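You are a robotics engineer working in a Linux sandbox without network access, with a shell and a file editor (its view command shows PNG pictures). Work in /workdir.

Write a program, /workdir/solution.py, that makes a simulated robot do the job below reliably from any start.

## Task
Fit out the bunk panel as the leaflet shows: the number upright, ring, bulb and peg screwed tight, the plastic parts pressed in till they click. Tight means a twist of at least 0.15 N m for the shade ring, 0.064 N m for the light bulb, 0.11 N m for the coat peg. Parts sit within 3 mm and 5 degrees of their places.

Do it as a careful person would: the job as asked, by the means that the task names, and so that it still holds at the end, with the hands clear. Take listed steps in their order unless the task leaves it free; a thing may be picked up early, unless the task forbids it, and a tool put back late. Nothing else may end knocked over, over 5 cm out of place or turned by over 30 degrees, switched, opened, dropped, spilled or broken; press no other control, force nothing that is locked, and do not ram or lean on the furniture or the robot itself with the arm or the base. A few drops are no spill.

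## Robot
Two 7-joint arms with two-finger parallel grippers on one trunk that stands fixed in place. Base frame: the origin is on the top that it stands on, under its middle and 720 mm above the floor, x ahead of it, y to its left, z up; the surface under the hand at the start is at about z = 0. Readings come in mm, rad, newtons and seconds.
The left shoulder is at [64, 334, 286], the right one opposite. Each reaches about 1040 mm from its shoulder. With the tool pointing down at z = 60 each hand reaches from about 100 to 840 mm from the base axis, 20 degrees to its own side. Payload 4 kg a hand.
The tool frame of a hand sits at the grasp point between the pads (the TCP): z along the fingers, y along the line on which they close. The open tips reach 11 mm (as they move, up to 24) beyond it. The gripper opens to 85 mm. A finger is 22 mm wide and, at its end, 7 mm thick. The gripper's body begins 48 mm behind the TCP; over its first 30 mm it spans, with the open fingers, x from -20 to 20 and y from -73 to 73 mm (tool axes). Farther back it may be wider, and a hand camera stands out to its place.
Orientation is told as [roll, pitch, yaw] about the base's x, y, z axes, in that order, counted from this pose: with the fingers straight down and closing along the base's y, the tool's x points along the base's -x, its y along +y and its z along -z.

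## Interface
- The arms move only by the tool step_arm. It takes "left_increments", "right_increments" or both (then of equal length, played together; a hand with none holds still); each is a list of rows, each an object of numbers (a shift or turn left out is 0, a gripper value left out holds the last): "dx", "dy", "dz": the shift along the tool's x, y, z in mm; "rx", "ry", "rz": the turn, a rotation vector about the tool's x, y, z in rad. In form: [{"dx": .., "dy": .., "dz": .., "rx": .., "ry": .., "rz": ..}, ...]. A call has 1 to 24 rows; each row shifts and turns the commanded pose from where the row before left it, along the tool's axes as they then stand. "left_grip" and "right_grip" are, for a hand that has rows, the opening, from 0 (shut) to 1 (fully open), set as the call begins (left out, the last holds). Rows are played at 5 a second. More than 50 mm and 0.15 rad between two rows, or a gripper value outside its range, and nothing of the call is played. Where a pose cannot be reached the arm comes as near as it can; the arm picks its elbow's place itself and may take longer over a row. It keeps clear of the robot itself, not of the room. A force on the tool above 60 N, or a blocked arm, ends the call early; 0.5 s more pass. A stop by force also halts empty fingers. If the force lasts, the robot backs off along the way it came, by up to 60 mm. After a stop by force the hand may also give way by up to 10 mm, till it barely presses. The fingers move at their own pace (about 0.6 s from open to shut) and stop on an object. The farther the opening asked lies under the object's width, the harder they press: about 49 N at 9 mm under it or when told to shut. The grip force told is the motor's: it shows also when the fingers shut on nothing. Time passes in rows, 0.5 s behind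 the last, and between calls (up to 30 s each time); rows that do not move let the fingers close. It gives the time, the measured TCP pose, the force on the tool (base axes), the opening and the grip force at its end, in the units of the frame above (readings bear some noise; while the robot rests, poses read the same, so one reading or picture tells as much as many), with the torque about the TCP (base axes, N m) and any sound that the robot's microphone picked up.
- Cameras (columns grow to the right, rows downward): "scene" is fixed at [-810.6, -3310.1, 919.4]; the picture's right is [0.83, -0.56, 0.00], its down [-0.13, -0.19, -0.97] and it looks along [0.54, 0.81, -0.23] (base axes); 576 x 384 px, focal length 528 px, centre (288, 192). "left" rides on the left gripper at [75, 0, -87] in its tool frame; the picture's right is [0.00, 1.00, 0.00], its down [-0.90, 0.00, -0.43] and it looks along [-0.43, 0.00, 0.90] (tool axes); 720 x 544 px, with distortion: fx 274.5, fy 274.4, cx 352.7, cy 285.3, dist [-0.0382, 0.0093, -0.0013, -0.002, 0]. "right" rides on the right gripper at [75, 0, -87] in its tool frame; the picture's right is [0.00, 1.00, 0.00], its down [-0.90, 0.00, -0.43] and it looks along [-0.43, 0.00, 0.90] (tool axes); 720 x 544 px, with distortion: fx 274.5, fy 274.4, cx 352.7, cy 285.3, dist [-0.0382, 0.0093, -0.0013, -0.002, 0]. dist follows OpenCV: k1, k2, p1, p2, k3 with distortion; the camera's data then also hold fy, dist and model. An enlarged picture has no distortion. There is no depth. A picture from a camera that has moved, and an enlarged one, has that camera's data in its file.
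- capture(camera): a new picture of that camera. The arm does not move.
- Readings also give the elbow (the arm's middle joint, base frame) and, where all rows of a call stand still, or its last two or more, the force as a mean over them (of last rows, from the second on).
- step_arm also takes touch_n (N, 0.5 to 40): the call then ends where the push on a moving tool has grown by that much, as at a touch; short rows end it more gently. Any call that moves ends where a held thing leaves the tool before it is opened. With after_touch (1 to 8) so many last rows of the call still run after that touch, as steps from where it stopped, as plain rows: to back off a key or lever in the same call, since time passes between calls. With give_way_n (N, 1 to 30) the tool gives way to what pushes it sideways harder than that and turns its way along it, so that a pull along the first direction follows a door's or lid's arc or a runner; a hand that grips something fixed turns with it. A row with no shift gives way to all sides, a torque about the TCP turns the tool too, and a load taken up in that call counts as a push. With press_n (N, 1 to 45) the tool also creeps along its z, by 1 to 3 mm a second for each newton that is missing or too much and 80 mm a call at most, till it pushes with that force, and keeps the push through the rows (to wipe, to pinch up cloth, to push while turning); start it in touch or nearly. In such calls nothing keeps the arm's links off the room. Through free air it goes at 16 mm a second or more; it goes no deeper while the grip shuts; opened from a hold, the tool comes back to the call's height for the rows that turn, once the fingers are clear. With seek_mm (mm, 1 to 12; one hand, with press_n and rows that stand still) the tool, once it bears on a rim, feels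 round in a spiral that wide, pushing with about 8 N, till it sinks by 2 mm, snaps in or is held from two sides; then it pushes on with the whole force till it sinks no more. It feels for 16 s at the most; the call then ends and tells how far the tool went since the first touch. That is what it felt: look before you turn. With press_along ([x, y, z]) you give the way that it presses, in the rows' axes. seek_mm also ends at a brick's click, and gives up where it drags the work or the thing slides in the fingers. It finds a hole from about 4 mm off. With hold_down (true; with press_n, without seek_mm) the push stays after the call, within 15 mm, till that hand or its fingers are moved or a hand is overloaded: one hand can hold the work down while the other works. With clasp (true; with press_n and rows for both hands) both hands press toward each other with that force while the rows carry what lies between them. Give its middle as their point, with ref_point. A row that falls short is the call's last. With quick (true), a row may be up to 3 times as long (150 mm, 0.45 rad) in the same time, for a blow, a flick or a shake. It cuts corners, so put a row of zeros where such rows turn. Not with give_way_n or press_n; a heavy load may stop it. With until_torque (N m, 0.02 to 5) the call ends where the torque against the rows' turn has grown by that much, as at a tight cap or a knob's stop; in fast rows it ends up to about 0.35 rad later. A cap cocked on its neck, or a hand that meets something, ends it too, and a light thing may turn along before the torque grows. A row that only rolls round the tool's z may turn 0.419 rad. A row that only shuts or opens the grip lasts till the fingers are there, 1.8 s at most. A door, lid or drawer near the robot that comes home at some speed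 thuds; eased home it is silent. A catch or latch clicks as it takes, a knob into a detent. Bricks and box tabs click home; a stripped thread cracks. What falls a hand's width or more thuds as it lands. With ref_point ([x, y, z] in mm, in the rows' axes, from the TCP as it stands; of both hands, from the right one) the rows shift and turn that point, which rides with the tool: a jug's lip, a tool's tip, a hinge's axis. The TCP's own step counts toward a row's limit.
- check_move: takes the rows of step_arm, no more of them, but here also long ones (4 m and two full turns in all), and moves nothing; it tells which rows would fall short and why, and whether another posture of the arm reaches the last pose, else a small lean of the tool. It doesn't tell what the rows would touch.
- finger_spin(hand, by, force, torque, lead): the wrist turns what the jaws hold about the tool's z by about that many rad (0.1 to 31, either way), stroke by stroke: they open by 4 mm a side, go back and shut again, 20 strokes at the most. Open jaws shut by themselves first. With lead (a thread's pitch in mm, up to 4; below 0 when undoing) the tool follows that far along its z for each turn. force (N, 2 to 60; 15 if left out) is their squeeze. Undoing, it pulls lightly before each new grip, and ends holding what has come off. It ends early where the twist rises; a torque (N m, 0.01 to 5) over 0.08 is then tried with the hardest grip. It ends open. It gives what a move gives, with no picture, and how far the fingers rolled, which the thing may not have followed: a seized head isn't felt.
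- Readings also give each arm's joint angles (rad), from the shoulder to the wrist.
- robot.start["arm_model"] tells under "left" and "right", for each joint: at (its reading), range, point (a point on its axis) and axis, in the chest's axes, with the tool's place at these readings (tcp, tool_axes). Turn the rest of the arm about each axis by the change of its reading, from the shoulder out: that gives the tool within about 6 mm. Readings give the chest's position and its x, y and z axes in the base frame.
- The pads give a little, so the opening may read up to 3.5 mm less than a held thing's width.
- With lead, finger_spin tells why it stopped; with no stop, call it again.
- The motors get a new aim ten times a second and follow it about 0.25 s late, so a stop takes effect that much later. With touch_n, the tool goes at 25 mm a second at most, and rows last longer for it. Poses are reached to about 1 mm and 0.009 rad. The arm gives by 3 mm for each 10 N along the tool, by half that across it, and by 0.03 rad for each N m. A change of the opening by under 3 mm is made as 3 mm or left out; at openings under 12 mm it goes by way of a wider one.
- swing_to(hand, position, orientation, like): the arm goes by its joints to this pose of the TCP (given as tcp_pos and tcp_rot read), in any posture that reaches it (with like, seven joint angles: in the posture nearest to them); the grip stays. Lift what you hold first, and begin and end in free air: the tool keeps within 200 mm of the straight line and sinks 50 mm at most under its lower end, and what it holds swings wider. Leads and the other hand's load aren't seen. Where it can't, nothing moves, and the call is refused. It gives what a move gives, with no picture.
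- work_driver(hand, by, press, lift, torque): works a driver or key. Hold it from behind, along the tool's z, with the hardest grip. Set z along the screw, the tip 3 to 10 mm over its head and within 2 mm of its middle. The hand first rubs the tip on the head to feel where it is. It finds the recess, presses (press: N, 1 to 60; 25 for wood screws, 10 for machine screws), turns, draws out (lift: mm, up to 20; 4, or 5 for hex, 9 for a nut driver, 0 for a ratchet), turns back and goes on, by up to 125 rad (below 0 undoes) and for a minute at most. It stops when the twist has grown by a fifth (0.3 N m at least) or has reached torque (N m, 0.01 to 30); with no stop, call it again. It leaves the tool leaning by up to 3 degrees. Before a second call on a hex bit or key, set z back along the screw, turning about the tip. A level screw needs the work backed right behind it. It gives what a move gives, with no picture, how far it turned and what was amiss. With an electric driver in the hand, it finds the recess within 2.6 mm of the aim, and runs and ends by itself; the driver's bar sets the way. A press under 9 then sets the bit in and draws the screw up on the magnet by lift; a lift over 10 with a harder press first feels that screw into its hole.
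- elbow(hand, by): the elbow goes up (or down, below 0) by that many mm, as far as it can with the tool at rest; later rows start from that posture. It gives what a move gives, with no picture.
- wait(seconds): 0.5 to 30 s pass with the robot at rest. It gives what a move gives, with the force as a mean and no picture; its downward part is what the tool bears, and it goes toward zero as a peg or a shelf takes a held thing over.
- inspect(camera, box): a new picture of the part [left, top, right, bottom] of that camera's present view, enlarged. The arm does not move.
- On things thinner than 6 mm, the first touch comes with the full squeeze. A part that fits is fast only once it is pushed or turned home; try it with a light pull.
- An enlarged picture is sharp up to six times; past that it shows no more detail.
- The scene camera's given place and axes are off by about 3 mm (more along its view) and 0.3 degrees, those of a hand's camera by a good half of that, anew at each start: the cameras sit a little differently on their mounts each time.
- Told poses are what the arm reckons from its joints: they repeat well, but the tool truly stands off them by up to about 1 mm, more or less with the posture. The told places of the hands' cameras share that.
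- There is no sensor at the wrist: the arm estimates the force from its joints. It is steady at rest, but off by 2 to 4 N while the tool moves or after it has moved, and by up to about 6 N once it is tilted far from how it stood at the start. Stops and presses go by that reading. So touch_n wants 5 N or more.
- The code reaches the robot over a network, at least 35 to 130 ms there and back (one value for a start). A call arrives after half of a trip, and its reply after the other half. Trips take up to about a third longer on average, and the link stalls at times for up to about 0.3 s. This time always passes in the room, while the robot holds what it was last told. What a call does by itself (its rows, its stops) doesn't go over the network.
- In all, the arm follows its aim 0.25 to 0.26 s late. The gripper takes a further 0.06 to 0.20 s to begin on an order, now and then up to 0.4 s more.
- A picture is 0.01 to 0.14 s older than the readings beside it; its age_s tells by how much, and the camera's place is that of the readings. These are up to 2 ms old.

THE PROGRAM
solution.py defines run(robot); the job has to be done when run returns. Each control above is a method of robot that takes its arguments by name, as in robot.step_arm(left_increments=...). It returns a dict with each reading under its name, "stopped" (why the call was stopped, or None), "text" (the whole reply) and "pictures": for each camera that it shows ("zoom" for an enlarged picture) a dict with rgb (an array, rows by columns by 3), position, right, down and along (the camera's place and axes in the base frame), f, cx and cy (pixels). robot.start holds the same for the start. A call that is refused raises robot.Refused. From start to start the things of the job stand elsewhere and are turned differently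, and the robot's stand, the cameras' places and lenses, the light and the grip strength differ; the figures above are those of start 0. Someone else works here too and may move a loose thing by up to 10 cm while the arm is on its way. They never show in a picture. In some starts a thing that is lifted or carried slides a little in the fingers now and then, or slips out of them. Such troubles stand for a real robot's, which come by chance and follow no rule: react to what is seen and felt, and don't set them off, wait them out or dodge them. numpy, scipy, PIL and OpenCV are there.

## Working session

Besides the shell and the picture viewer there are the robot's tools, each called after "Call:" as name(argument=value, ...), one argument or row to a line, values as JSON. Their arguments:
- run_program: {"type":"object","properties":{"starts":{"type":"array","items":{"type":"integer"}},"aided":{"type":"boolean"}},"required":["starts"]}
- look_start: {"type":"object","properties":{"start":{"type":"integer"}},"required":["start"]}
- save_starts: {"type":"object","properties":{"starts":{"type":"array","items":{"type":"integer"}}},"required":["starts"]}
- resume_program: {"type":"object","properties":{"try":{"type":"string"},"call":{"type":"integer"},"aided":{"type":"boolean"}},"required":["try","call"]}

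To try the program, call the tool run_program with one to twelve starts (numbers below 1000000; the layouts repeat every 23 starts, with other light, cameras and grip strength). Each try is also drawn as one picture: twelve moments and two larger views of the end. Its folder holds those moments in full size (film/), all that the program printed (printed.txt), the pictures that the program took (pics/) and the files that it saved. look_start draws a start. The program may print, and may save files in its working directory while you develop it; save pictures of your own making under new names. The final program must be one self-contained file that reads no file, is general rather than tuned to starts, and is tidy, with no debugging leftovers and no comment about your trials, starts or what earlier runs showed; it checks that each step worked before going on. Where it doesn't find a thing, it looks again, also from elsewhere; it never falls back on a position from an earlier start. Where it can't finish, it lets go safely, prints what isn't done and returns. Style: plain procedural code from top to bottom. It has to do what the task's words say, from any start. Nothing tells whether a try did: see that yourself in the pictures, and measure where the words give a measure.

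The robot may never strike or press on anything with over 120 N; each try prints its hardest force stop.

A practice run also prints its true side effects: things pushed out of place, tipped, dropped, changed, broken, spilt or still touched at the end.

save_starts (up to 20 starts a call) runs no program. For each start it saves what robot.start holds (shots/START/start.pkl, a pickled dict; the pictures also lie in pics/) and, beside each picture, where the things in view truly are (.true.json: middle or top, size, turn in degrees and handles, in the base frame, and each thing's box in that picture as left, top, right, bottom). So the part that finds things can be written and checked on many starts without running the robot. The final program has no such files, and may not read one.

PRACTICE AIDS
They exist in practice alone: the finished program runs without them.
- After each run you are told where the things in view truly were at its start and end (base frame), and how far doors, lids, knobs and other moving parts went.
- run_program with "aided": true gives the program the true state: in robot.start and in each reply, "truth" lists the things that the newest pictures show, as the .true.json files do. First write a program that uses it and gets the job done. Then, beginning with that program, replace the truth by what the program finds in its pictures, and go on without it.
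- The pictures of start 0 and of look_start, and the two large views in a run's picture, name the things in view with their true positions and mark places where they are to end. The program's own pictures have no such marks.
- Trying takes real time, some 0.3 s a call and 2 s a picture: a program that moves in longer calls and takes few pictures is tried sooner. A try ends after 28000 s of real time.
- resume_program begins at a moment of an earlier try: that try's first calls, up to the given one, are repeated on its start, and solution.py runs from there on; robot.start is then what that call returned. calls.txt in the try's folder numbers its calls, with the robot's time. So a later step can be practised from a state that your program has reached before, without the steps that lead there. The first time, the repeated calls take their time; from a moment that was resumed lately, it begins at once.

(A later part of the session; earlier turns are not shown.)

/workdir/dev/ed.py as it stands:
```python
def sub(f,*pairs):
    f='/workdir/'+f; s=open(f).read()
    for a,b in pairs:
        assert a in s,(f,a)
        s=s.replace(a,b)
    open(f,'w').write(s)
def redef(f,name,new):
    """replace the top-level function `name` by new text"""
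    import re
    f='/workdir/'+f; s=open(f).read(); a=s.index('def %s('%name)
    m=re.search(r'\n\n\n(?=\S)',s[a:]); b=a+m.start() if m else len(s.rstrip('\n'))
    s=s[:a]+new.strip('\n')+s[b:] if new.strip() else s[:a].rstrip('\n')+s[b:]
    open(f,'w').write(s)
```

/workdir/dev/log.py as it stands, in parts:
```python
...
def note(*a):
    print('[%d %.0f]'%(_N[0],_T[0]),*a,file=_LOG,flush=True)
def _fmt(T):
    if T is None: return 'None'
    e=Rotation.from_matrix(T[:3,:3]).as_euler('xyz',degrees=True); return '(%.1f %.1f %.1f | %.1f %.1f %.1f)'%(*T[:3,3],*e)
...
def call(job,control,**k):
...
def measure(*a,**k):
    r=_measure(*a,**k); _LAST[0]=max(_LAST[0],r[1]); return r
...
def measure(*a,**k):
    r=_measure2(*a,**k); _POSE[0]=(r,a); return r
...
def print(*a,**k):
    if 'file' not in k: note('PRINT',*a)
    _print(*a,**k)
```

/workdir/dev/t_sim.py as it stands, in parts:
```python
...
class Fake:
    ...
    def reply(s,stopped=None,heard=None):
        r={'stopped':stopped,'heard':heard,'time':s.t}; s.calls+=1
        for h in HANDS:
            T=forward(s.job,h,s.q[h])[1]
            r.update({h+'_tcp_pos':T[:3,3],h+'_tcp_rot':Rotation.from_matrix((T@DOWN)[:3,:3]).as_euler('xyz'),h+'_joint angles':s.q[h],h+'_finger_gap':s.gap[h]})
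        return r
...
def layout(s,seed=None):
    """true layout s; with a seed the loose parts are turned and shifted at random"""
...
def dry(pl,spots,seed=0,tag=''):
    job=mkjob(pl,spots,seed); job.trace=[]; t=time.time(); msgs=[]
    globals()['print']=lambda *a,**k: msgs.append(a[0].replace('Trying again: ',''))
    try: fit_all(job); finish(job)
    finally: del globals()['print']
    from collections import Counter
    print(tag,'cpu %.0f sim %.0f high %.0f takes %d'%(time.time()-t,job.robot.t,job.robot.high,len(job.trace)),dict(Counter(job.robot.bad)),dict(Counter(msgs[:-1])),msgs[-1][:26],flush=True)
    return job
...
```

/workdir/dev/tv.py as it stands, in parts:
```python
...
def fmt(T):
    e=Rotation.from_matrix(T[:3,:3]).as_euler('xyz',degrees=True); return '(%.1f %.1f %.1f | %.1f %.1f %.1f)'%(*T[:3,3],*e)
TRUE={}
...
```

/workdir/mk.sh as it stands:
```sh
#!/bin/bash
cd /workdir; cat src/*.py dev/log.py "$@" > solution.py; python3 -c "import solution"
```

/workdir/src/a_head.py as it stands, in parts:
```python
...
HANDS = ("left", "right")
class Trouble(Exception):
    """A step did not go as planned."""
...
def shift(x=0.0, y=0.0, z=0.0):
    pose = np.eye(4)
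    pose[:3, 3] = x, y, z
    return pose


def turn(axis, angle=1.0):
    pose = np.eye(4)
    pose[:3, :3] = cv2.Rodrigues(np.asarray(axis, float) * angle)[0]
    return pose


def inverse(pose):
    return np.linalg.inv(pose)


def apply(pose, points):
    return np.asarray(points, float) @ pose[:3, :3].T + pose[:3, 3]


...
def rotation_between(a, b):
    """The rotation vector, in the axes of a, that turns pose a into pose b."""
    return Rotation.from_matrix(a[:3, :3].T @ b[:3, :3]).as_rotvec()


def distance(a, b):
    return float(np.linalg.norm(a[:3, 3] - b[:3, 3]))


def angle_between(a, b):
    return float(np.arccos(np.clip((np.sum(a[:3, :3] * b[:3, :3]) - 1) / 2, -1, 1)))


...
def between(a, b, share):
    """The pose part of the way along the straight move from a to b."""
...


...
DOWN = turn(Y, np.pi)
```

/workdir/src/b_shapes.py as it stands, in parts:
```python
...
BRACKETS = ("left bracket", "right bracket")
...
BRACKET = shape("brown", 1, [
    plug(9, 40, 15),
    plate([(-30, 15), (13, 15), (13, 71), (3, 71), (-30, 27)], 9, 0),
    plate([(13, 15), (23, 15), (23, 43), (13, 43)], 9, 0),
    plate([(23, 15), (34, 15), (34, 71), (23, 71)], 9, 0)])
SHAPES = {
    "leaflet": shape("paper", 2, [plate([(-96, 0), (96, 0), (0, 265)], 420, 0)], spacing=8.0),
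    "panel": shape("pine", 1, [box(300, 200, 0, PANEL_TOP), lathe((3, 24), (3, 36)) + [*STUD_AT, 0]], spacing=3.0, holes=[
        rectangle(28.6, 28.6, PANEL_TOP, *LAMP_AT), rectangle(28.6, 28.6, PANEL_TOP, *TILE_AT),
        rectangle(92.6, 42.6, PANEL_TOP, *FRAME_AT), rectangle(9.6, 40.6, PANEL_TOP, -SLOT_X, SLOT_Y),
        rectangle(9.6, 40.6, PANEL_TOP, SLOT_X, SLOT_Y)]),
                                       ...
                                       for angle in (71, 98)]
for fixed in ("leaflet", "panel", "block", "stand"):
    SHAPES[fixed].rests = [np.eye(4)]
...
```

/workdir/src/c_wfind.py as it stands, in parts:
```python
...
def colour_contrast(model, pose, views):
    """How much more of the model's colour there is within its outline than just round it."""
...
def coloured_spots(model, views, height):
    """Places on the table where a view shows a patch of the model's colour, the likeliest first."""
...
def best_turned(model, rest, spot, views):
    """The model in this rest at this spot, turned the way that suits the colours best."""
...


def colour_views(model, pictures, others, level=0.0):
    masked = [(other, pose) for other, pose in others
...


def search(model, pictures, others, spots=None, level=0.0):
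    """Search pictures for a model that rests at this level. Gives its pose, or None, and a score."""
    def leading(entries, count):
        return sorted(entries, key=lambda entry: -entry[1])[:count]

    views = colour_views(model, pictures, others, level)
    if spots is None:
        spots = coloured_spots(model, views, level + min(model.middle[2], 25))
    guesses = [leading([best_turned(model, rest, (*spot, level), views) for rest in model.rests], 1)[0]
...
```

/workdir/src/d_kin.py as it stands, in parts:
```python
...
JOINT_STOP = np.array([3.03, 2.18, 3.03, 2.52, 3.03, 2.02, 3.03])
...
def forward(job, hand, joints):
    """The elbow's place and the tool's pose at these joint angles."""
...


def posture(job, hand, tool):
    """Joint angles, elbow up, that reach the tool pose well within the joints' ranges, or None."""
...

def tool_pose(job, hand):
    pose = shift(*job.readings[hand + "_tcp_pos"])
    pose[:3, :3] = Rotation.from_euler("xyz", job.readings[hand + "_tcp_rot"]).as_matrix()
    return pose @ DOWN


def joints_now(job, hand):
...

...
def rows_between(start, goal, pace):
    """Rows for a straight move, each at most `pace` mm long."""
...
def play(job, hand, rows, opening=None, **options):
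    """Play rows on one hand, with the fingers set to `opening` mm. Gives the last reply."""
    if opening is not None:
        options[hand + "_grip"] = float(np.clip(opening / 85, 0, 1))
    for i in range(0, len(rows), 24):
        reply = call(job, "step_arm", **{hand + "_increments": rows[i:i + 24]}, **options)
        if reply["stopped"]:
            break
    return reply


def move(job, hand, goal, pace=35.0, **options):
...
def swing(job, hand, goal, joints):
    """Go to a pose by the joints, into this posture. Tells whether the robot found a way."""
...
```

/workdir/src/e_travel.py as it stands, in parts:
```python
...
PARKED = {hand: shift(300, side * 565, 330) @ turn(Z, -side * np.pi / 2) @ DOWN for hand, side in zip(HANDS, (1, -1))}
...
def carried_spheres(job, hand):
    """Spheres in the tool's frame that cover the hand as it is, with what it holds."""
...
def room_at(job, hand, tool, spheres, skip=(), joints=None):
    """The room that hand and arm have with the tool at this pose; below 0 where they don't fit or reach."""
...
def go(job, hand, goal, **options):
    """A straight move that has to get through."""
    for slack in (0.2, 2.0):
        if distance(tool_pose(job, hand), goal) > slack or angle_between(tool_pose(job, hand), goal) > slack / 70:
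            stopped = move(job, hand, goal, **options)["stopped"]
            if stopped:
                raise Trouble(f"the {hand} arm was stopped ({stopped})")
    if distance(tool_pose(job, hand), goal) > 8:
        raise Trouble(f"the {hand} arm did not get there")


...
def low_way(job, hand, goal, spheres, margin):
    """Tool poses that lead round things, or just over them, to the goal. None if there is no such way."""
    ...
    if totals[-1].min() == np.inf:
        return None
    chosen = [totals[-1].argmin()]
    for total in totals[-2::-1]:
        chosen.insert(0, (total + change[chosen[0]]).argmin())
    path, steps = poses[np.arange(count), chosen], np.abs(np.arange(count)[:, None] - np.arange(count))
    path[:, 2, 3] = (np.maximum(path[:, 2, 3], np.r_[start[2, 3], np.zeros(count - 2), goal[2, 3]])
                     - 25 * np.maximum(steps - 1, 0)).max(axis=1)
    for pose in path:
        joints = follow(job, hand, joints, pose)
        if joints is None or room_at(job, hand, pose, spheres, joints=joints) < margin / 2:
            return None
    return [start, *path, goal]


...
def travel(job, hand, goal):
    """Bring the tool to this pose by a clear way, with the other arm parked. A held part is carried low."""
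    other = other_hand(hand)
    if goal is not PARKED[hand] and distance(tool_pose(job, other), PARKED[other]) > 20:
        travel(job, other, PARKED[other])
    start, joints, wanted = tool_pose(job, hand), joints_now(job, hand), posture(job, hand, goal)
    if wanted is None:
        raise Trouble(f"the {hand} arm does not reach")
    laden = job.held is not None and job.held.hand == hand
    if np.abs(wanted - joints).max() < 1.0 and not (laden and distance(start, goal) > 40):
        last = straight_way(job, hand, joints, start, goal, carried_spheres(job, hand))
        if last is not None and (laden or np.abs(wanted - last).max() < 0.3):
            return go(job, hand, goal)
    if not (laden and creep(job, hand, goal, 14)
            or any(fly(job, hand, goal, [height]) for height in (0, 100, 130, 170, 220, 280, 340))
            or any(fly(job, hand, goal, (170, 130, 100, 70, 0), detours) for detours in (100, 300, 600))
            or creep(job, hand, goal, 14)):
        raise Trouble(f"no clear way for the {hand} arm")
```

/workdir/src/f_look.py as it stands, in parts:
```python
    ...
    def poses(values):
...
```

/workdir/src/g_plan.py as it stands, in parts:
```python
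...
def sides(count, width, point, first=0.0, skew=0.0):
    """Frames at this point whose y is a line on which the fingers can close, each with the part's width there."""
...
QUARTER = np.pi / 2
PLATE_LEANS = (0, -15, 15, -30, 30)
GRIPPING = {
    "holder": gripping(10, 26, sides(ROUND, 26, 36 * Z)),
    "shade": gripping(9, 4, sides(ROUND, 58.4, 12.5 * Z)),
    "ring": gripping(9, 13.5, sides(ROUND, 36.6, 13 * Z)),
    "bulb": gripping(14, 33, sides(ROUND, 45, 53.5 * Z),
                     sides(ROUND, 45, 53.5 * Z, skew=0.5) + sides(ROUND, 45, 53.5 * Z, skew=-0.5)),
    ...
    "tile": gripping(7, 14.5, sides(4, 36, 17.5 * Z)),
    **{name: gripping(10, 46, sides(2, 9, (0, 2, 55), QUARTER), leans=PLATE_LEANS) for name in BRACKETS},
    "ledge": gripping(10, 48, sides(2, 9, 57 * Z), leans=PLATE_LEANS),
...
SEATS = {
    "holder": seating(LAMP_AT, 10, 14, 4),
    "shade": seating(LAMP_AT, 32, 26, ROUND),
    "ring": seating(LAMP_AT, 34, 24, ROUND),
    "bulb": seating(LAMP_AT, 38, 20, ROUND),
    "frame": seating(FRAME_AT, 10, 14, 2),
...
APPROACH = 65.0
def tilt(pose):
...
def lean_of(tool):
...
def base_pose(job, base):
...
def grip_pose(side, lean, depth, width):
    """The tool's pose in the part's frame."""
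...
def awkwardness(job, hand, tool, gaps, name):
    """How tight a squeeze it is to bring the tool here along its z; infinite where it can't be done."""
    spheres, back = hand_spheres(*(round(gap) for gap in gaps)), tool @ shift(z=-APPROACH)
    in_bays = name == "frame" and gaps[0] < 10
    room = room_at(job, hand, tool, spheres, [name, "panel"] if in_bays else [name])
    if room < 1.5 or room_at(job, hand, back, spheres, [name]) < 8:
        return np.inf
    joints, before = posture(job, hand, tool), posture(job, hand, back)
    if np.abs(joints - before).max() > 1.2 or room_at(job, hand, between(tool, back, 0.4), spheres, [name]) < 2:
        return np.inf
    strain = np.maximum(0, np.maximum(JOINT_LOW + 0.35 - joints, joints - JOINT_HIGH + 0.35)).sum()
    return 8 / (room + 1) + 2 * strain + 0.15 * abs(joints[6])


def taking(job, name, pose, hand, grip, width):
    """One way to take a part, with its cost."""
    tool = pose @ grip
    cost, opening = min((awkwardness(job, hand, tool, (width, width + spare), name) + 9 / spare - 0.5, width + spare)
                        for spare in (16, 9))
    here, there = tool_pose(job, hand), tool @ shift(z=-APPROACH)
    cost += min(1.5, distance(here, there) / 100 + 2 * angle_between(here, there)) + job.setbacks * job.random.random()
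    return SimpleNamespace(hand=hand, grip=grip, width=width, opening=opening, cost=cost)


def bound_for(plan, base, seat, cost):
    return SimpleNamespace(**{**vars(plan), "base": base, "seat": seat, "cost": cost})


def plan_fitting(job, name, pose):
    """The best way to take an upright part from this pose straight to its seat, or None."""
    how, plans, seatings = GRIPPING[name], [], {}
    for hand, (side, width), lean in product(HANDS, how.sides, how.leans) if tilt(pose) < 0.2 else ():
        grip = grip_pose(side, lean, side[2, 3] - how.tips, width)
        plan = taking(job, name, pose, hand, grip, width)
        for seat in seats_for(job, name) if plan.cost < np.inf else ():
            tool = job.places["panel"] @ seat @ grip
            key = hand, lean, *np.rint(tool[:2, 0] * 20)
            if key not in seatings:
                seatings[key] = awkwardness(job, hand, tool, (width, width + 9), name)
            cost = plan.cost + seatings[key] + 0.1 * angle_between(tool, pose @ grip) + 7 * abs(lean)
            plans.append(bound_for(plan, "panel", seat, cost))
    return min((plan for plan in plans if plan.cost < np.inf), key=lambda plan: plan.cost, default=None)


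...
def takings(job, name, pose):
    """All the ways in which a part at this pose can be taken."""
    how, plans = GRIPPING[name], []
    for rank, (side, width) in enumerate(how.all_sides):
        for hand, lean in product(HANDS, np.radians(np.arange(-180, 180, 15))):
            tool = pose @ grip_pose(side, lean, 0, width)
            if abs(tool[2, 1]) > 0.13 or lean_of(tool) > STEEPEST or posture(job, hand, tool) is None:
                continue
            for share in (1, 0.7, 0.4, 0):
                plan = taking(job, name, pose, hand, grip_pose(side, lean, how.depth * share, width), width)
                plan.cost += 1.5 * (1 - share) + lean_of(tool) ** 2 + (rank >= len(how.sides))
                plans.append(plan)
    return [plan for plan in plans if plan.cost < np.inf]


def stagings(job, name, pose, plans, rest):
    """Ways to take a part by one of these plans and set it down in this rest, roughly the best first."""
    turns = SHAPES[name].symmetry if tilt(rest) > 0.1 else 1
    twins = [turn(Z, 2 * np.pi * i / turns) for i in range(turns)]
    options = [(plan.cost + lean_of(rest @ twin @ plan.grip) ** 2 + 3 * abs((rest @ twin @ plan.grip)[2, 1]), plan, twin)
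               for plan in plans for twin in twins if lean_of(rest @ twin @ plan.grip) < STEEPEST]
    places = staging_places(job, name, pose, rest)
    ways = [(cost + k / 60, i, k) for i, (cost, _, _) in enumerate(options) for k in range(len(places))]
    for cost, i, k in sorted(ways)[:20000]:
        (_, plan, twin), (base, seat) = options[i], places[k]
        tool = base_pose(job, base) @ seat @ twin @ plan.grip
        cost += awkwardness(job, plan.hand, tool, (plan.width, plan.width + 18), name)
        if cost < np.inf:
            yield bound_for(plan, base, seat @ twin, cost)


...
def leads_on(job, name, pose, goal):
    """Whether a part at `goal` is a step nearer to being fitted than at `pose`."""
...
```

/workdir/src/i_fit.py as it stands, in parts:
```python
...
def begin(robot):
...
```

```bash
cd /workdir; cat > /tmp/d2.py <<'EOF'
exec(open('/workdir/dev/t_sim.py').read())
import traceback,builtins
class L(list):
    seen=set()
    def append(s,x):
        list.append(s,x)
        if x.startswith(('hit','short')):
            st='>'.join(f.name for f in traceback.extract_stack()[3:-2] if f.name not in('call','play','step_arm','move','<genexpr>'))
            if st+x[:3] not in s.seen:
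                s.seen.add(st+x[:3]); j=J[0]
                h=[h for h in HANDS if distance(forward(j,h,j.robot.q[h])[1],PARKED[h])>20]
                builtins.print(x,st,[(a,fmt(forward(j,a,j.robot.q[a])[1]),j.robot.q[a]) for a in h])
J=[None]; _m=mkjob
def mkjob(*a):
    J[0]=_m(*a); J[0].robot.bad=L(); L.seen.clear(); return J[0]
for a in sys.argv[1:]:
    s,_,seed=a.partition(':'); job=dry(*layout(int(s),int(seed or 0)),seed=int(seed or 0)+int(s),tag=a); print(job.trace)
EOF
export OMP_NUM_THREADS=1; (python3 /tmp/d2.py 1 6 12 13 > /tmp/a.txt 2>&1 &  python3 /tmp/d2.py 21 22 8 > /tmp/b.txt 2>&1; wait); cat /tmp/a.txt /tmp/b.txt | grep -v " cpu " | cut -c1-250
```

```text
hit-2(cover) recover>free_hand>go [('left', '(71.0 -194.2 146.6 | 179.9 14.8 168.3)', array([ 1.13,  0.89, -1.08,  1.52,  1.04,  1.38,  0.95]))]
short(cover) free_hand>go [('left', '(70.8 -193.2 434.3 | 180.0 14.7 168.3)', array([ 1.29,  0.67, -1.15,  0.79,  0.93,  2.02,  1.39]))]
['holR0/0', 'shaR0/0', 'rinL0/0', 'bulR26/45', 'bulR0/0', 'fraL15/15', 'fraR0/0', 'oraR30/60', 'oraR0/0', 'fraR0/0', 'oraR0/0', 'bluR30/60', 'bluR0/0', 'blaR0/0', 'blaR30/60', 'blaR0/0', 'covL15/15']
hit-4(ring) fit>take>take>go [('right', '(154.4 370.3 63.0 | -180.0 -30.0 162.8)', array([ 0.99,  1.36, -1.  ,  0.63,  0.46,  1.33,  1.43]))]
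hit-7(ring) recover>free_hand>go [('right', '(154.4 370.2 71.0 | -180.0 -30.0 162.8)', array([ 0.99,  1.35, -1.  ,  0.63,  0.45,  1.34,  1.42]))]
short(ring) recover>free_hand>go [('right', '(153.5 368.7 254.8 | 179.9 -30.1 162.8)', array([ 1.19,  1.23, -1.  ,  0.06,  0.44,  1.85,  1.43]))]
short(ring) free_hand>go [('right', '(153.4 368.3 258.6 | 179.8 -30.1 162.8)', array([ 1.22,  1.24, -1.  , -0.  ,  0.44,  1.88,  1.45]))]
['holL0/0', 'shaR0/0', 'rinR30/30']
hit-5(holder) fit>seat_part>insert>line_up>travel>creep [('left', '(132.4 -196.9 180.1 | 179.9 -0.0 -19.8)', array([ 1.43,  0.63, -0.  ,  1.39, -0.  ,  1.12, -1.09]))]
['holL0/0', 'shaR45/45', 'shaR0/0', 'rinL0/0', 'bulR11/60', 'bulR0/0', 'fraR15/15', 'fraR0/0', 'oraR0/0', 'oraR30/60', 'oraR0/0', 'fraL0/0', 'oraR0/0', 'bluR0/0', 'bluR30/60', 'bluR0/0', 'blaR15/15', 'blaL30/60', 'blaL0/0', 'covL0/0', 'pegL37/45', 'p
hit-6(blue module) fit>set_down>line_up>travel>creep [('left', '(152.1 -235.4 134.1 | -180.0 30.0 150.0)', array([ 1.19,  0.79, -0.77,  1.66,  1.24,  1.11,  1.16]))]
['holR0/0', 'shaR15/15', 'shaR0/0', 'rinR0/0', 'bulR0/0', 'fraR30/30', 'fraR0/0', 'oraR30/60', 'oraR0/0', 'fraL0/0', 'oraR0/0', 'bluL15/15', 'bluL30/60', 'bluL0/0', 'blaR45/45', 'blaR0/0', 'covR0/0', 'pegR22/60', 'pegL0/0', 'tilR0/0', 'lefR0/0', 'rig
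hit-10(orange module) fit>approach>travel>creep [('left', '(214.0 -262.1 318.5 | 179.9 -59.9 -30.0)', array([ 1.16,  0.68, -0.95,  1.67, -1.51, -1.49,  1.09]))]
['holR0/0', 'shaR0/0', 'rinL0/0', 'bulL21/52', 'bulR0/0', 'fraL0/0', 'oraR15/15', 'oraL60/30', 'oraL0/0', 'fraL0/0', 'oraL0/0', 'bluL30/60', 'bluL0/0', 'blaL0/0']
short(peg) recover>free_hand>go [('right', '(167.4 465.8 170.7 | -179.9 22.1 -60.0)', array([ 1.33,  1.3 , -0.16,  0.08, -0.1 ,  1.47, -2.4 ]))]
short(peg) free_hand>go [('right', '(166.6 462.7 197.6 | -179.5 22.5 -60.0)', array([ 1.34,  1.3 , -0.16, -0.  , -0.1 ,  1.55, -2.42]))]
['holR0/0', 'shaL0/0', 'rinL0/0', 'bulR0/0', 'fraL0/0', 'oraR15/15', 'oraL30/60', 'oraR0/0', 'bluR30/60', 'bluL0/0', 'blaR0/0', 'covL0/0', 'covL0/0', 'pegL38/38', 'pegR22/60']
hit-3(orange module) recover>find_again>look_at>travel>travel>creep [('left', '(217.4 -262.7 127.2 | 180.0 -60.0 -30.1)', array([ 1.5 ,  0.89, -0.36,  1.8 , -1.4 , -1.19,  0.59]))]
['holR0/0', 'shaL0/0', 'rinL0/0', 'bulL26/45', 'bulR0/0', 'fraR15/15', 'fraR0/0', 'oraL30/60', 'oraL0/0', 'fraL0/0', 'oraL0/0', 'bluR15/15', 'bluR30/60', 'bluR0/0', 'blaL0/0', 'blaR30/60', 'blaL0/0', 'covR15/15', 'covR0/0', 'pegL37/45', 'pegL0/0', 't
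```

```bash
cd /workdir; cat > /tmp/d3.py <<'EOF'
exec(open('/workdir/dev/t_sim.py').read())
pl,spots=layout(5); job=mkjob(pl,spots); n='peg'
for k in list(SEATS)[:9]: job.places[k]=job.places['panel']@SEATS[k].poses[0]
p=job.places[n]; print(fmt(p),fmt(job.places['block']))
T=takings(job,n,p); print(len(T))
for t in sorted(T,key=lambda t:t.cost)[:40:4]: print(t.hand,'%.1f'%t.cost,np.degrees(lean_of(p@t.grip)).round(),np.degrees(lean_of(t.grip)).round())
for r in SHAPES[n].rests:
    w=list(islice(stagings(job,n,p,T,r),240)); print('rest',np.degrees(tilt(r)).round(),len(w),[ (x.seat[:2,3].round().tolist(),leads_on(job,n,p,x.seat)) for x in w[::40]])
print([ (h,awkwardness(job,h,job.places['panel']@s@grip_pose(GRIPPING[n].sides[0][0],0,9,30),(30,39),n)) for h in HANDS for s in SEATS[n].poses[::4]])
EOF
python3 /tmp/d3.py
cat > dev/e13.py <<'EOF'
def _run(robot):
    job=begin(robot)
    for h in HANDS: travel(job,h,PARKED[h])
    h='left'; T=shift(250,-200,150)@turn(Z,0)@DOWN
    travel(job,h,T)
    for yaw in (1.0,1.0,-2.5):
        T=T@turn(Z,yaw); move(job,h,T); note(joints_now(job,h),job.readings['left_elbow'],_fmt(tool_pose(job,h)))
        r=call(job,'elbow',hand=h,by=300); note(joints_now(job,h),job.readings['left_elbow'],_fmt(tool_pose(job,h)),posture(job,h,T)); note(r['text'][:300])
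    for d in (30,30,60):
        T=shift(d,0,0)@T; swing(job,h,T,posture(job,h,T)); note(_fmt(tool_pose(job,h)),_fmt(T))
EOF
./mk.sh dev/e13.py
```

```text
(117.2 563.9 39.7 | -180.0 0.0 170.4) (323.0 547.6 0.1 | 0.0 -0.1 -85.3)
37
left 3.0 15.0 165.0
left 3.1 15.0 165.0
left 3.3 15.0 165.0
left 3.6 30.0 150.0
left 3.6 30.0 150.0
left 3.7 15.0 165.0
left 3.8 15.0 165.0
left 4.0 30.0 150.0
left 4.1 30.0 150.0
left 4.2 30.0 150.0
rest 0.0 0 []
rest 82.0 0 []
rest 180.0 240 [([160.0, 480.0], False), ([160.0, 480.0], False), ([160.0, 480.0], False), ([160.0, 480.0], False), ([160.0, 480.0], False), ([160.0, 480.0], False)]
[('left', inf), ('left', inf), ('left', inf), ('left', inf), ('left', inf), ('left', inf), ('right', np.float64(0.6562239009485811)), ('right', np.float64(0.8111955167656189)), ('right', np.float64(1.0448546634242875)), ('right', inf), ('right', np.float64(0.8651067530661899)), ('right', np.float64(0.7080271203867009))]
```

Call:
run_program(
  starts=[3],
)

```text
start 3: the program ran to its end; ended at 46 s after 16 calls; force stops 0; side effects: none; picture: runs/022_start3/film.png
truly, at the start (base frame, mm): bunk panel middle [295.0, 200.0, 18.0], turned -90.0 degrees; lamp shade middle [406.0, -305.0, 7.0], turned -67.0 degrees; shelf bracket middle [194.0, 495.0, 40.0], turned -80.0 degrees; phone ledge middle [281.0, 521.0, 38.0], turned -80.0 degrees; lamp holder middle [501.0, -215.0, 24.0], turned 163.0 degrees; shade ring middle [517.0, 590.0, 11.0], turned -102.0 degrees; module frame middle [164.0, -27.0, 9.0], turned 59.0 degrees; touch switch module middle [256.0, 7.0, 12.0], turned 55.0 degrees; wide port module middle [561.0, -89.0, 12.0], turned -28.0 degrees; slim port module middle [303.0, -112.0, 12.0], turned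 -34.0 degrees; cover plate middle [97.0, -172.0, 6.0], turned 46.0 degrees; bed number tile middle [323.0, -195.0, 12.0], turned 21.0 degrees; coat peg middle [462.0, 461.0, 14.0], turned 164.0 degrees; bulb stand middle [375.0, -7.0, 11.0], turned -90.0 degrees; leaflet middle [571.0, 187.0, 133.0], turned -94.0 degrees; slotted block middle [232.0, 512.0, 9.0], turned -80.0 degrees
truly, at the end (base frame, mm): bunk panel middle [295.0, 200.0, 18.0], turned -90.0 degrees; lamp shade middle [406.0, -305.0, 7.0], turned -67.0 degrees; shelf bracket middle [194.0, 495.0, 40.0], turned -80.0 degrees; phone ledge middle [281.0, 521.0, 38.0], turned -80.0 degrees; lamp holder middle [501.0, -215.0, 24.0], turned 163.0 degrees; shade ring middle [517.0, 590.0, 11.0], turned -102.0 degrees; module frame middle [164.0, -27.0, 9.0], turned 59.0 degrees; touch switch module middle [256.0, 7.0, 12.0], turned 55.0 degrees; wide port module middle [561.0, -89.0, 12.0], turned -28.0 degrees; slim port module middle [303.0, -112.0, 12.0], turned -34.0 degrees; cover plate middle [97.0, -172.0, 6.0], turned 46.0 degrees; bed number tile middle [323.0, -195.0, 12.0], turned 21.0 degrees; coat peg middle [462.0, 461.0, 14.0], turned 164.0 degrees; bulb stand middle [375.0, -7.0, 11.0], turned -90.0 degrees; leaflet middle [571.0, 187.0, 133.0], turned -94.0 degrees
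```

```bash
cd /workdir; grep -v "swing_to\b.*right" runs/022_start3/log.txt | sed -E "s/ F \[.*//" | cut -c1-260 | grep -v "^left_\|^right_" | tail -22; python3 -c "
exec(open('/workdir/dev/tv.py').read())
for s in (5,): print({k:(v['centre'],v['tilt']) for k,v in TRUE[s].items() if 'peg' in k})
for s in range(23): print(s,[(k.split()[-2][:4]+k.split()[-1][:3],v['tilt']) for k,v in TRUE[s].items() if v['tilt']>5 and 'module' not in k or 'port' in k and v['tilt']!=90 or 'touch' in k and v['tilt']!=90])
"; ls runs/021_start51/pics | head -30 | tr '\n' ' '
```

```text
[9 30] [ 1.11   0.744 -0.218  1.299  0.168  1.114  2.793] [191.0, 78.1, 596.0] (249.7 -200.1 150.0 | 179.9 0.3 122.9) None
[9 30] time: 30.2
[10 33]     . step_arm l 9 {} -> [249.0, -199.2, 150.7]
[10 33] [ 0.747  1.494 -1.995  1.285  1.618  1.991  3.061] [376.9, 56.1, 324.1] (249.0 -199.2 150.7 | -180.0 0.4 67.9)
[11 34]     elbow l 0 {'by': 300} -> [248.6, -199.1, 150.3]
[11 34] [ 0.74   1.48  -1.969  1.285  1.595  1.97   3.061] [377.9, 57.9, 329.9] (248.6 -199.1 150.3 | -180.0 0.4 67.9) [ 1.22641046e+00  7.32166183e-01  0.00000000e+00  1.29766418e+00
  1.28584910e-16  1.11176229e+00 -2.36800311e+00]
[11 34] time: 34.1
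left
[12 39]     . step_arm l 21 {} -> [250.6, -200.1, 150.4]
[12 39] [ 0.689  1.211 -1.503  1.267  1.21   1.618  0.686] [369.3, 88.7, 440.1] (250.6 -200.1 150.4 | 179.9 0.1 -151.2)
[13 42]     elbow l 0 {'by': 300} -> [250.2, -200.2, 150.1]
[13 42] [ 1.108  0.749 -0.22   1.29   0.168  1.124  1.299] [192.1, 77.0, 595.0] (250.2 -200.2 150.1 | 179.9 0.1 -151.3) [1.22641046e+00 7.32166183e-01 0.00000000e+00 1.29766418e+00
 1.28584910e-16 1.11176229e+00 1.41518219e+00]
[13 42] time: 42.1
l
[14 43]     . swing_to l 0 {} -> [279.8, -199.8, 149.6]
[14 43] (279.8 -199.8 149.6 | 179.9 0.0 -151.3) (280.0 -200.0 150.0 | -180.0 0.0 -151.4)
[15 44]     . swing_to l 0 {} -> [310.0, -200.2, 149.5]
[15 44] (310.0 -200.2 149.5 | 179.8 0.0 -151.4) (310.0 -200.0 150.0 | -180.0 0.0 -151.4)
[16 46]     . swing_to l 0 {} -> [370.6, -199.9, 150.4]
[16 46] (370.6 -199.9 150.4 | 179.8 0.0 -151.3) (370.0 -200.0 150.0 | -180.0 0.0 -151.4)
{'coat peg': ([113.0, 561.0, 14.0], 80)}
0 [('lighbul', 71), ('coatpeg', 80)]
1 [('lighbul', 71), ('coatpeg', 80)]
2 [('lighbul', 71)]
3 [('coatpeg', 80)]
4 [('lighbul', 71), ('coatpeg', 80)]
5 [('lighbul', 71), ('coatpeg', 80)]
6 [('lighbul', 71), ('portmod', 0), ('coatpeg', 80)]
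7 [('lighbul', 71), ('coatpeg', 80)]
8 [('lighbul', 71)]
9 [('lighbul', 71), ('coatpeg', 80)]
10 [('lighbul', 71), ('coatpeg', 80)]
11 [('lighbul', 71), ('coatpeg', 80)]
12 [('lighbul', 71), ('coatpeg', 80)]
13 [('coatpeg', 80)]
14 [('lighbul', 71)]
15 [('lighbul', 71), ('coatpeg', 80)]
16 [('lighbul', 71), ('coatpeg', 80)]
17 [('lighbul', 71), ('coatpeg', 80)]
18 [('lighbul', 98), ('coatpeg', 80)]
19 [('lighbul', 72)]
20 [('lighbul', 71), ('coatpeg', 80)]
21 [('lighbul', 72), ('coatpeg', 80)]
22 []
000_left.json 000_left.png 000_right.json 000_right.png 000_scene.json 000_scene.png 012_zoom.json 012_zoom.png 015_zoom.json 015_zoom.png 019_zoom.json 019_zoom.png 023_zoom.json 023_zoom.png 026_zoom.json 026_zoom.png 030_zoom.json 030_zoom.png 034_zoom.json 034_zoom.png 038_zoom.json 038_zoom.png 046_zoom.json 046_zoom.png 050_zoom.json 050_zoom.png 054_zoom.json 054_zoom.png 063_zoom.json 063_zoom.png 
```

```bash
cd /workdir; for s in 46 47 49 51 52 53 54 56 57; do echo -n "$s: "; python3 dev/lg.py 021_start$s | grep finger_spin | sed -E 's/.*lead: ([0-9.]+)\} -> \[[^,]*,[^,]*,([0-9.]+)\].*gap [0-9.]+ [0-9.-]+ (.*)\{fingers rolled: ([0-9.]+),strokes: ([0-9]+).*/L\1 z\2 \3r\4 s\5;/' | tr '\n' ' '; echo; done; echo; cat runs/021_start*/log.txt | grep -E "^\[[0-9 ]+\] seated" | sed -E 's/^\[[0-9 ]+\] seated //; s/[()|]//g; s/ (module|bracket)//' | awk '{n=$1; c[n]++; if($2<a[n]||!a[n])a[n]=$2; d=sqrt($3^2+$4^2); if(d>x[n])x[n]=d; if(c[n]==1||$5>z[n])z[n]=$5; if(c[n]==1||$5<zl[n])zl[n]=$5; t=sqrt($6^2+$7^2); if(t>tt[n])tt[n]=t} END{for(n in c) print n,c[n],"minagree",a[n],"xy",x[n],"z",zl[n],z[n],"tilt",tt[n]}'; grep -h "seek_mm" runs/021_start*/log.txt | grep -v TEXT | sed -E 's/.*part/part/' | cut -c1-200; grep -h "press_n': 12" runs/021_start*/log.txt | sed -E 's/.*part/part/'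 | cut -c1-70
```

```text
46: L2 z73.3 r16.581 s6; L2 z72.7 TIGHT r2.077 s3; L2.8 z95.1 r16.232 s6; L2.8 z95.4 TIGHT r2.513 s3; L1 z74.1 r16.057 s6; L1 z72.3 TIGHT r8.762 s5; 
47: L2 z73.5 r16.755 s6; L2 z73.3 TIGHT r2.077 s3; L2.8 z97.6 r16.057 s6; L2.8 z97.7 TIGHT r2.513 s3; L1 z74 r16.406 s6; L1 z74.2 TIGHT r8.308 s5; 
49: L2 z72.8 r16.755 s6; L2 z72.2 TIGHT r2.077 s3; L2.8 z95.3 r15.359 s6; L2.8 z93.8 TIGHT r3.368 s4; 
51: L2 z72.5 r16.581 s6; L2 z72.1 TIGHT r2.094 s3; L2.8 z94.8 r16.581 s6; L2.8 z94.3 TIGHT r2.077 s3; 
52: L2 z71.5 r16.406 s6; L2 z71 TIGHT r2.496 s3; L2.8 z96 r16.232 s6; L2.8 z95.2 TIGHT r2.496 s3; 
53: L2 z72.4 r16.755 s6; L2 z71.9 TIGHT r1.972 s3; L2.8 z94.4 r16.581 s6; L2.8 z93.7 TIGHT r1.972 s3; L1 z74.5 r15.882 s6; L1 z75.7 TIGHT r8.762 s5; 
54: L2 z72.1 r16.755 s6; L2 z71.6 TIGHT r2.077 s3; L2.8 z103 r15.708 s6; L2.8 z102 TIGHT r2.513 s3; L1 z73.6 r16.93 s6; L1 z71.5 TIGHT r7.679 s5; 
56: L2 z73.4 r16.406 s6; L2 z72.2 TIGHT r2.496 s3; L2.8 z97.9 r16.232 s6; L2.8 z97.5 TIGHT r2.094 s3; 466   finger_spin l 0 {by: 20,force: 20,torque: 0.17,lead: 1} -> [220,-183.8,73.4] F [-1.3,1.1,-1.2] gap 44 0.1 {stops so far: 1,the hardest at 60 N,fingers rolled: 16.232,strokes: 6} 467   finger_spin l 0 {by: 20,force: 20,torque: 0.17,lead: 1} -> [220.3,-184.1,72.6] F [-1.3,2.3,-0.4] gap 43.1 0 TIGHT {stops so far: 1,the hardest at 60 N,fingers rolled: 8.308,strokes: 5} 
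57: L2 z72.4 r16.755 s6; L2 z72.1 TIGHT r2.059 s3; L2.8 z95.8 r16.057 s6; L2.8 z95.5 TIGHT r2.513 s3; L1 z74.3 r15.882 s6; L1 z73.4 TIGHT r8.762 s5; 

ledge 6 minagree 0.85 xy 0.824621 z -0.7 1.1 tilt 0.781025
orange 7 minagree 0.82 xy 0.608276 z 0.6 1.2 tilt 0.921954
left 6 minagree 0.85 xy 1.00499 z -1.7 -0.2 tilt 1.21655
right 6 minagree 0.86 xy 1.43178 z -0.9 0.4 tilt 1.5
bulb 9 minagree 0.81 xy 0.72111 z 0.4 1.0 tilt 0.608276
ring 9 minagree 0.81 xy 0.948683 z -0.3 0.1 tilt 0.848528
frame 11 minagree 0.86 xy 0.728011 z 0.2 1.8 tilt 1.06301
holder 12 minagree 0.70 xy 0.6 z 0.3 1.4 tilt 0.2
tile 6 minagree 0.83 xy 0.608276 z -0.9 -0.4 tilt 2.88617
peg 6 minagree 0.74 xy 0.640312 z -0.3 0.5 tilt 0.282843
cover 6 minagree 0.66 xy 0.7 z 0.7 1.2 tilt 0.8544
black 6 minagree 0.81 xy 1.70294 z 0.1 0.6 tilt 2.91548
blue 6 minagree 0.82 xy 0.4 z 0.3 1.0 tilt 1.07703
shade 12 minagree 0.87 xy 1.23693 z 0.3 3.0 tilt 0.538516
part(-102.2 46.7 11.0 | 3.1 -0.8 88.1) stopped in row 6 (right hand): it sank and bears again, or is held from two sides {'the right tool went since the first touch': [-0.4, 0.0, -12.1]}
part(84.3 -54.9 7.6 | 0.7 -0.0 -0.4) stopped in row 6 (left hand): it sank and bears again, or is held from two sides {'the left tool went since the first touch': [-1.0, 0.1, -13.8], 'head pan, tilt':
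part(101.0 47.8 19.7 | -0.4 0.3 180.0) stopped in row 6 (left hand): it sank and bears again, or is held from two sides {'the left tool went since the first touch': [-0.6, 0.4, -6.1], 'head pan, tilt'
part(101.3 47.6 19.6 | -0.6 -0.6 -179.8) stopped in row 6 (right hand): it sank and bears again, or is held from two sides {'the right tool went since the first touch': [-1.3, -1.2, -6.4], 'stops so f
part(71.9 48.0 20.0 | -0.5 0.1 0.3)  {'head pan, tilt': [0.4, 1.187]}
part(101.5 48.1 20.2 | 0.0 -0.5 0.0)  {'head pan, tilt': [0.4, 1.187]}
part(-27.9 50.2 13.0 | 0.4 -0.1 -0.2)  {'head pan, tilt': [0.4, 1.187]
part(-99.5 46.6 23.1 | -0.0 -0.5 89.3)  
part(-98.4 46.2 40.0 | -0.4 0.5 60.5)  
part(84.4 -54.5 21.5 | 0.2 0.1 -0.2)  {'head pan, tilt': [0.342, 1.185
part(43.1 48.3 22.6 | 0.2 0.2 0.1)  {'head pan, tilt': [0.023, 1.152]}
part(101.4 48.4 25.4 | -0.5 0.2 180.0)  {'head pan, tilt': [0.023, 1.1
part(84.9 -54.4 10.9 | -0.2 0.0 0.3)  {'head pan, tilt': [0.023, 1.152
part(-99.5 46.0 9.9 | -0.1 -0.2 180.0)  {'head pan, tilt': [0.358, 1.1
part(42.5 48.5 21.0 | -0.0 0.1 0.0)  
part(72.1 48.3 20.3 | 0.3 -0.3 0.1)  {'stops so far': '1, the hardest 
part(100.4 48.6 26.1 | -0.2 -0.4 -179.9)  {'stops so far': '1, the har
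part(-85.6 -54.2 10.3 | -0.4 0.1 0.3)  {'stops so far': '1, the hardes
part(101.1 48.3 22.5 | 0.0 0.1 0.1)  
part(84.7 -55.1 10.0 | -0.2 -0.1 0.4)  
```

```bash
cd /workdir; cat > /tmp/ed3.py <<'EOF'
exec(open('/workdir/dev/ed.py').read())
# ---- A: elbow
redef('src/d_kin.py','follow','''
def follow(job, hand, joints, goal, elbow_up=False):
    """The joint angles that a straight move to this pose leads to, or None if it meets a joint's limit."""
    def offset(joints):
        tool = forward(job, hand, joints)[1]
        return np.r_[(goal - tool)[:3, 3] / 300, tool[:3, :3] @ rotation_between(tool, goal), -joints[2] * elbow_up]

    for _ in range(30):
        error = offset(joints)
        if np.linalg.norm(error) < 0.005:
            return joints
        slopes = np.column_stack([error - offset(joints + 1e-3 * e) for e in np.eye(7)]) / 1e-3
        step = slopes.T @ np.linalg.solve(slopes @ slopes.T + 1e-3 * np.eye(7), error)
        joints = joints + step * min(1.0, 0.15 / np.abs(step).max())
        if np.any(np.abs(joints) > JOINT_STOP):
            return None
    return None
''')
sub('src/e_travel.py',('''    for pose in path:
        joints = follow(job, hand, joints, pose)
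        if joints is None or room_at(job, hand, pose, spheres, joints=joints) < margin / 2:
            return None
    return [start, *path, goal]
''','''    return path
'''))
redef('src/e_travel.py','creep','''
def creep(job, hand, goal, margin=14):
    """Bring the tool to a pose by a low way with this much room. Tells whether there was one.

    The elbow drifts aside as the tool turns, so the way is split into legs and the elbow raised between them.
    """
    spheres, joints = carried_spheres(job, hand), joints_now(job, hand)
    path, legs = low_way(job, hand, goal, spheres, margin), [[]]
    if path is None:
        return False
    for pose in path:
        joints = follow(job, hand, joints, pose)
        if joints is None or room_at(job, hand, pose, spheres, joints=joints) < margin / 2:
            return False
        legs[-1].append(pose)
        upright = follow(job, hand, joints, pose, elbow_up=True) if abs(joints[2]) > 0.4 else None
        if upright is not None:
            joints = upright
            legs.append([])
    legs[-1].append(goal)
    for leg in legs:
        if leg is not legs[0]:
            through(call(job, "elbow", hand=hand, by=300), hand)
        steps = zip([tool_pose(job, hand), *leg], leg)
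        through(play(job, hand, [row for a, b in steps for row in rows_between(a, b, 36)]), hand)
    go(job, hand, goal)
    return True
''')
sub('src/e_travel.py',('creep(job, hand, goal, 14)','creep(job, hand, goal)'),
('''            stopped = move(job, hand, goal, **options)["stopped"]
            if stopped:
                raise Trouble(f"the {hand} arm was stopped ({stopped})")
''','''            through(move(job, hand, goal, **options), hand)
'''))
sub('src/d_kin.py',('''    if reply["stopped"]:
        raise Trouble(f"the {hand} arm was stopped ({reply['stopped']})")
''','''    through(reply, hand)
'''),('''def tool_pose(job, hand):''','''def through(reply, hand):
    """Make sure that a move was not stopped."""
    if reply["stopped"]:
        raise Trouble(f"the {hand} arm did not get through ({reply['stopped']})")


def tool_pose(job, hand):'''))
# ---- B: plans
sub('src/g_plan.py',('''    if np.abs(joints - before).max() > 1.2 or room_at(job, hand, between(tool, back, 0.4), spheres, [name]) < 2:
        return np.inf
''','''    if np.abs(joints - before).max() > 1.2 or room_at(job, hand, between(tool, back, 0.4), spheres, [name]) < 2:
        return np.inf
    if room_at(job, hand, shift(z=APPROACH) @ tool, spheres, [name]) < 8:
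        return np.inf
'''),
('''def bound_for(plan, base, seat, cost):
    return SimpleNamespace(**{**vars(plan), "base": base, "seat": seat, "cost": cost})
''','''def bound_for(job, plan, base, seat, cost):
    """A way to take a part and bring it to this pose on a base. The less the joints turn on the way, the better."""
    there = posture(job, plan.hand, base_pose(job, base) @ seat @ plan.grip)
    cost += np.inf if there is None else 0.15 * np.linalg.norm(there - plan.joints) ** 1.5
    return SimpleNamespace(**{**vars(plan), "base": base, "seat": seat, "cost": cost})
'''),
('opening=opening, cost=cost)','opening=opening, cost=cost,\n                           joints=posture(job, hand, tool))'),
('''            cost = plan.cost + seatings[key] + 0.1 * angle_between(tool, pose @ grip) + 7 * abs(lean)
            plans.append(bound_for(plan, "panel", seat, cost))
''','''            if seatings[key] < np.inf:
                plans.append(bound_for(job, plan, "panel", seat, plan.cost + seatings[key] + 7 * abs(lean)))
'''),
('yield bound_for(plan, base','yield bound_for(job, plan, base'),
('''    how, plans = GRIPPING[name], []
    for rank, (side, width) in enumerate(how.all_sides):
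''','''    how, plans = GRIPPING[name], []
    slope = max(0.13, min(abs((pose @ side)[2, 1]) for side, _ in how.all_sides) + 0.05)
    for rank, (side, width) in enumerate(how.all_sides):
'''),('abs(tool[2, 1]) > 0.13 or','abs(tool[2, 1]) > slope or'),
('for share in (1, 0.7, 0.4, 0):','for share in (1, 0.7, 0.4, 0) if rank < len(how.sides) or name not in BRACKETS else (-0.65,):'),
('sides(2, 9, (0, 2, 55), QUARTER), leans=PLATE_LEANS)','sides(2, 9, (0, 2, 55), QUARTER), sides(2, 64, (0, 2, 9)), PLATE_LEANS)'),
)
sub('src/b_shapes.py',('''for fixed in (''','''for slim in (BRACKET, SHAPES["ledge"]):
    slim.rests = [np.eye(4)] + [rest for rest in slim.rests if abs(rest[2, 2]) < 0.9]
for fixed in ('''))
# ---- C: finding
redef('src/c_wfind.py','climb','''
def climb(model, pose, views, shifts=(X, Y), turns=(Z,)):
    """Shift and turn a model along and about these axes till its outline suits the colours best."""
    best = colour_contrast(model, pose, views)
    for step in model.radius * np.array([0.25, 0.1, 0.04]):
        for _ in range(8):
            middle = shift(*apply(pose, model.middle))
            moves = [shift(*(sign * step * axis)) for axis in shifts for sign in (-1, 1)]
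            moves += [middle @ turn(axis, sign * step / model.radius) @ inverse(middle)
                      for axis in turns for sign in (-1, 1)]
            scores = [colour_contrast(model, change @ pose, views) for change in moves]
            if max(scores) <= best:
                break
            best, pose = max(scores), moves[np.argmax(scores)] @ pose
    return pose, best
''')
sub('src/c_wfind.py',('''    def leading(entries, count):
        return sorted(entries, key=lambda entry: -entry[1])[:count]

''',''),('''def search(model''','''def leading(entries, count):
    """The pairs of pose and score that score highest."""
    return sorted(entries, key=lambda entry: -entry[1])[:count]


def search(model'''))
open('/workdir/src/c_wfind.py','a').write('''

def search_in_space(model, pictures, others):
    """Search views from several sides for a model that may lie at any height and slant. Gives its pose and a score."""
    views, guesses, found = colour_views(model, pictures, others, level=1.0), [], [(None, 0.0)]
    for level in (0, 12, 24, 40, 60):
        for spot, rest in product(coloured_spots(model, views, level + min(model.middle[2], 25))[:4], model.rests):
            guesses.append(best_turned(model, rest, (*spot, level), views))
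    leads = [entry for rest in model.rests
             for entry in leading([guess for guess in guesses if np.allclose(guess[0][2, :3], rest[2, :3])], 3)]
    for pose, _ in leading([climb(model, pose, views, (X, Y, Z), (X, Y, Z)) for pose, _ in leads], 5):
        for slack in (3.0, 1.5):
            spread = slack * np.r_[np.ones(3), np.full(3, 1.5 / model.radius)]
            pose, agreement = measure(model, pose, pictures, spread, others, reach=2 * slack)
        found.append((pose, agreement * colour_contrast(model, pose, views)))
    return leading(found, 1)[0]
''')
EOF
python3 /tmp/ed3.py; python3 - <<'EOF'
exec(open('/workdir/dev/tv.py').read())
for k in SEATS: print(k,[(round(np.degrees(tilt(r))),r[2,:2].round(1).tolist()) for r in SHAPES[k].rests])
EOF
```

```text
holder [(0, [0.0, 0.0]), (51, [-0.8, 0.0]), (113, [-0.9, 0.0]), (180, [-0.0, 0.0])]
shade [(0, [0.0, 0.0]), (85, [-1.0, 0.0]), (180, [-0.0, 0.0])]
ring [(0, [0.0, 0.0]), (90, [-1.0, 0.0]), (180, [-0.0, 0.0])]
bulb [(0, [0.0, 0.0]), (71, [-0.9, 0.0]), (98, [-1.0, 0.0])]
frame [(0, [0.0, 0.0]), (180, [-0.0, 0.0])]
orange module [(0, [0.0, 0.0]), (90, [-1.0, 0.0]), (180, [-0.0, 0.0]), (90, [0.0, 1.0])]
blue module [(0, [0.0, 0.0]), (90, [-1.0, 0.0]), (180, [-0.0, 0.0]), (90, [0.0, 1.0])]
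black module [(0, [0.0, 0.0]), (90, [-1.0, 0.0]), (180, [-0.0, 0.0]), (90, [0.0, 1.0])]
cover [(0, [0.0, 0.0]), (90, [-1.0, 0.0]), (180, [-0.0, 0.0]), (90, [0.0, 1.0])]
peg [(0, [0.0, 0.0]), (82, [-1.0, 0.0]), (180, [-0.0, 0.0])]
tile [(0, [0.0, 0.0]), (71, [-0.9, 0.0]), (180, [-0.0, 0.0])]
left bracket [(0, [0.0, 0.0]), (90, [-1.0, 0.0]), (90, [1.0, 0.0]), (54, [0.0, 0.8]), (127, [0.0, 0.8]), (90, [0.0, -1.0]), (44, [0.0, -0.7])]
right bracket [(0, [0.0, 0.0]), (90, [-1.0, 0.0]), (90, [1.0, 0.0]), (54, [0.0, 0.8]), (127, [0.0, 0.8]), (90, [0.0, -1.0]), (44, [0.0, -0.7])]
ledge [(0, [0.0, 0.0]), (90, [-1.0, 0.0]), (90, [0.0, 1.0])]
```

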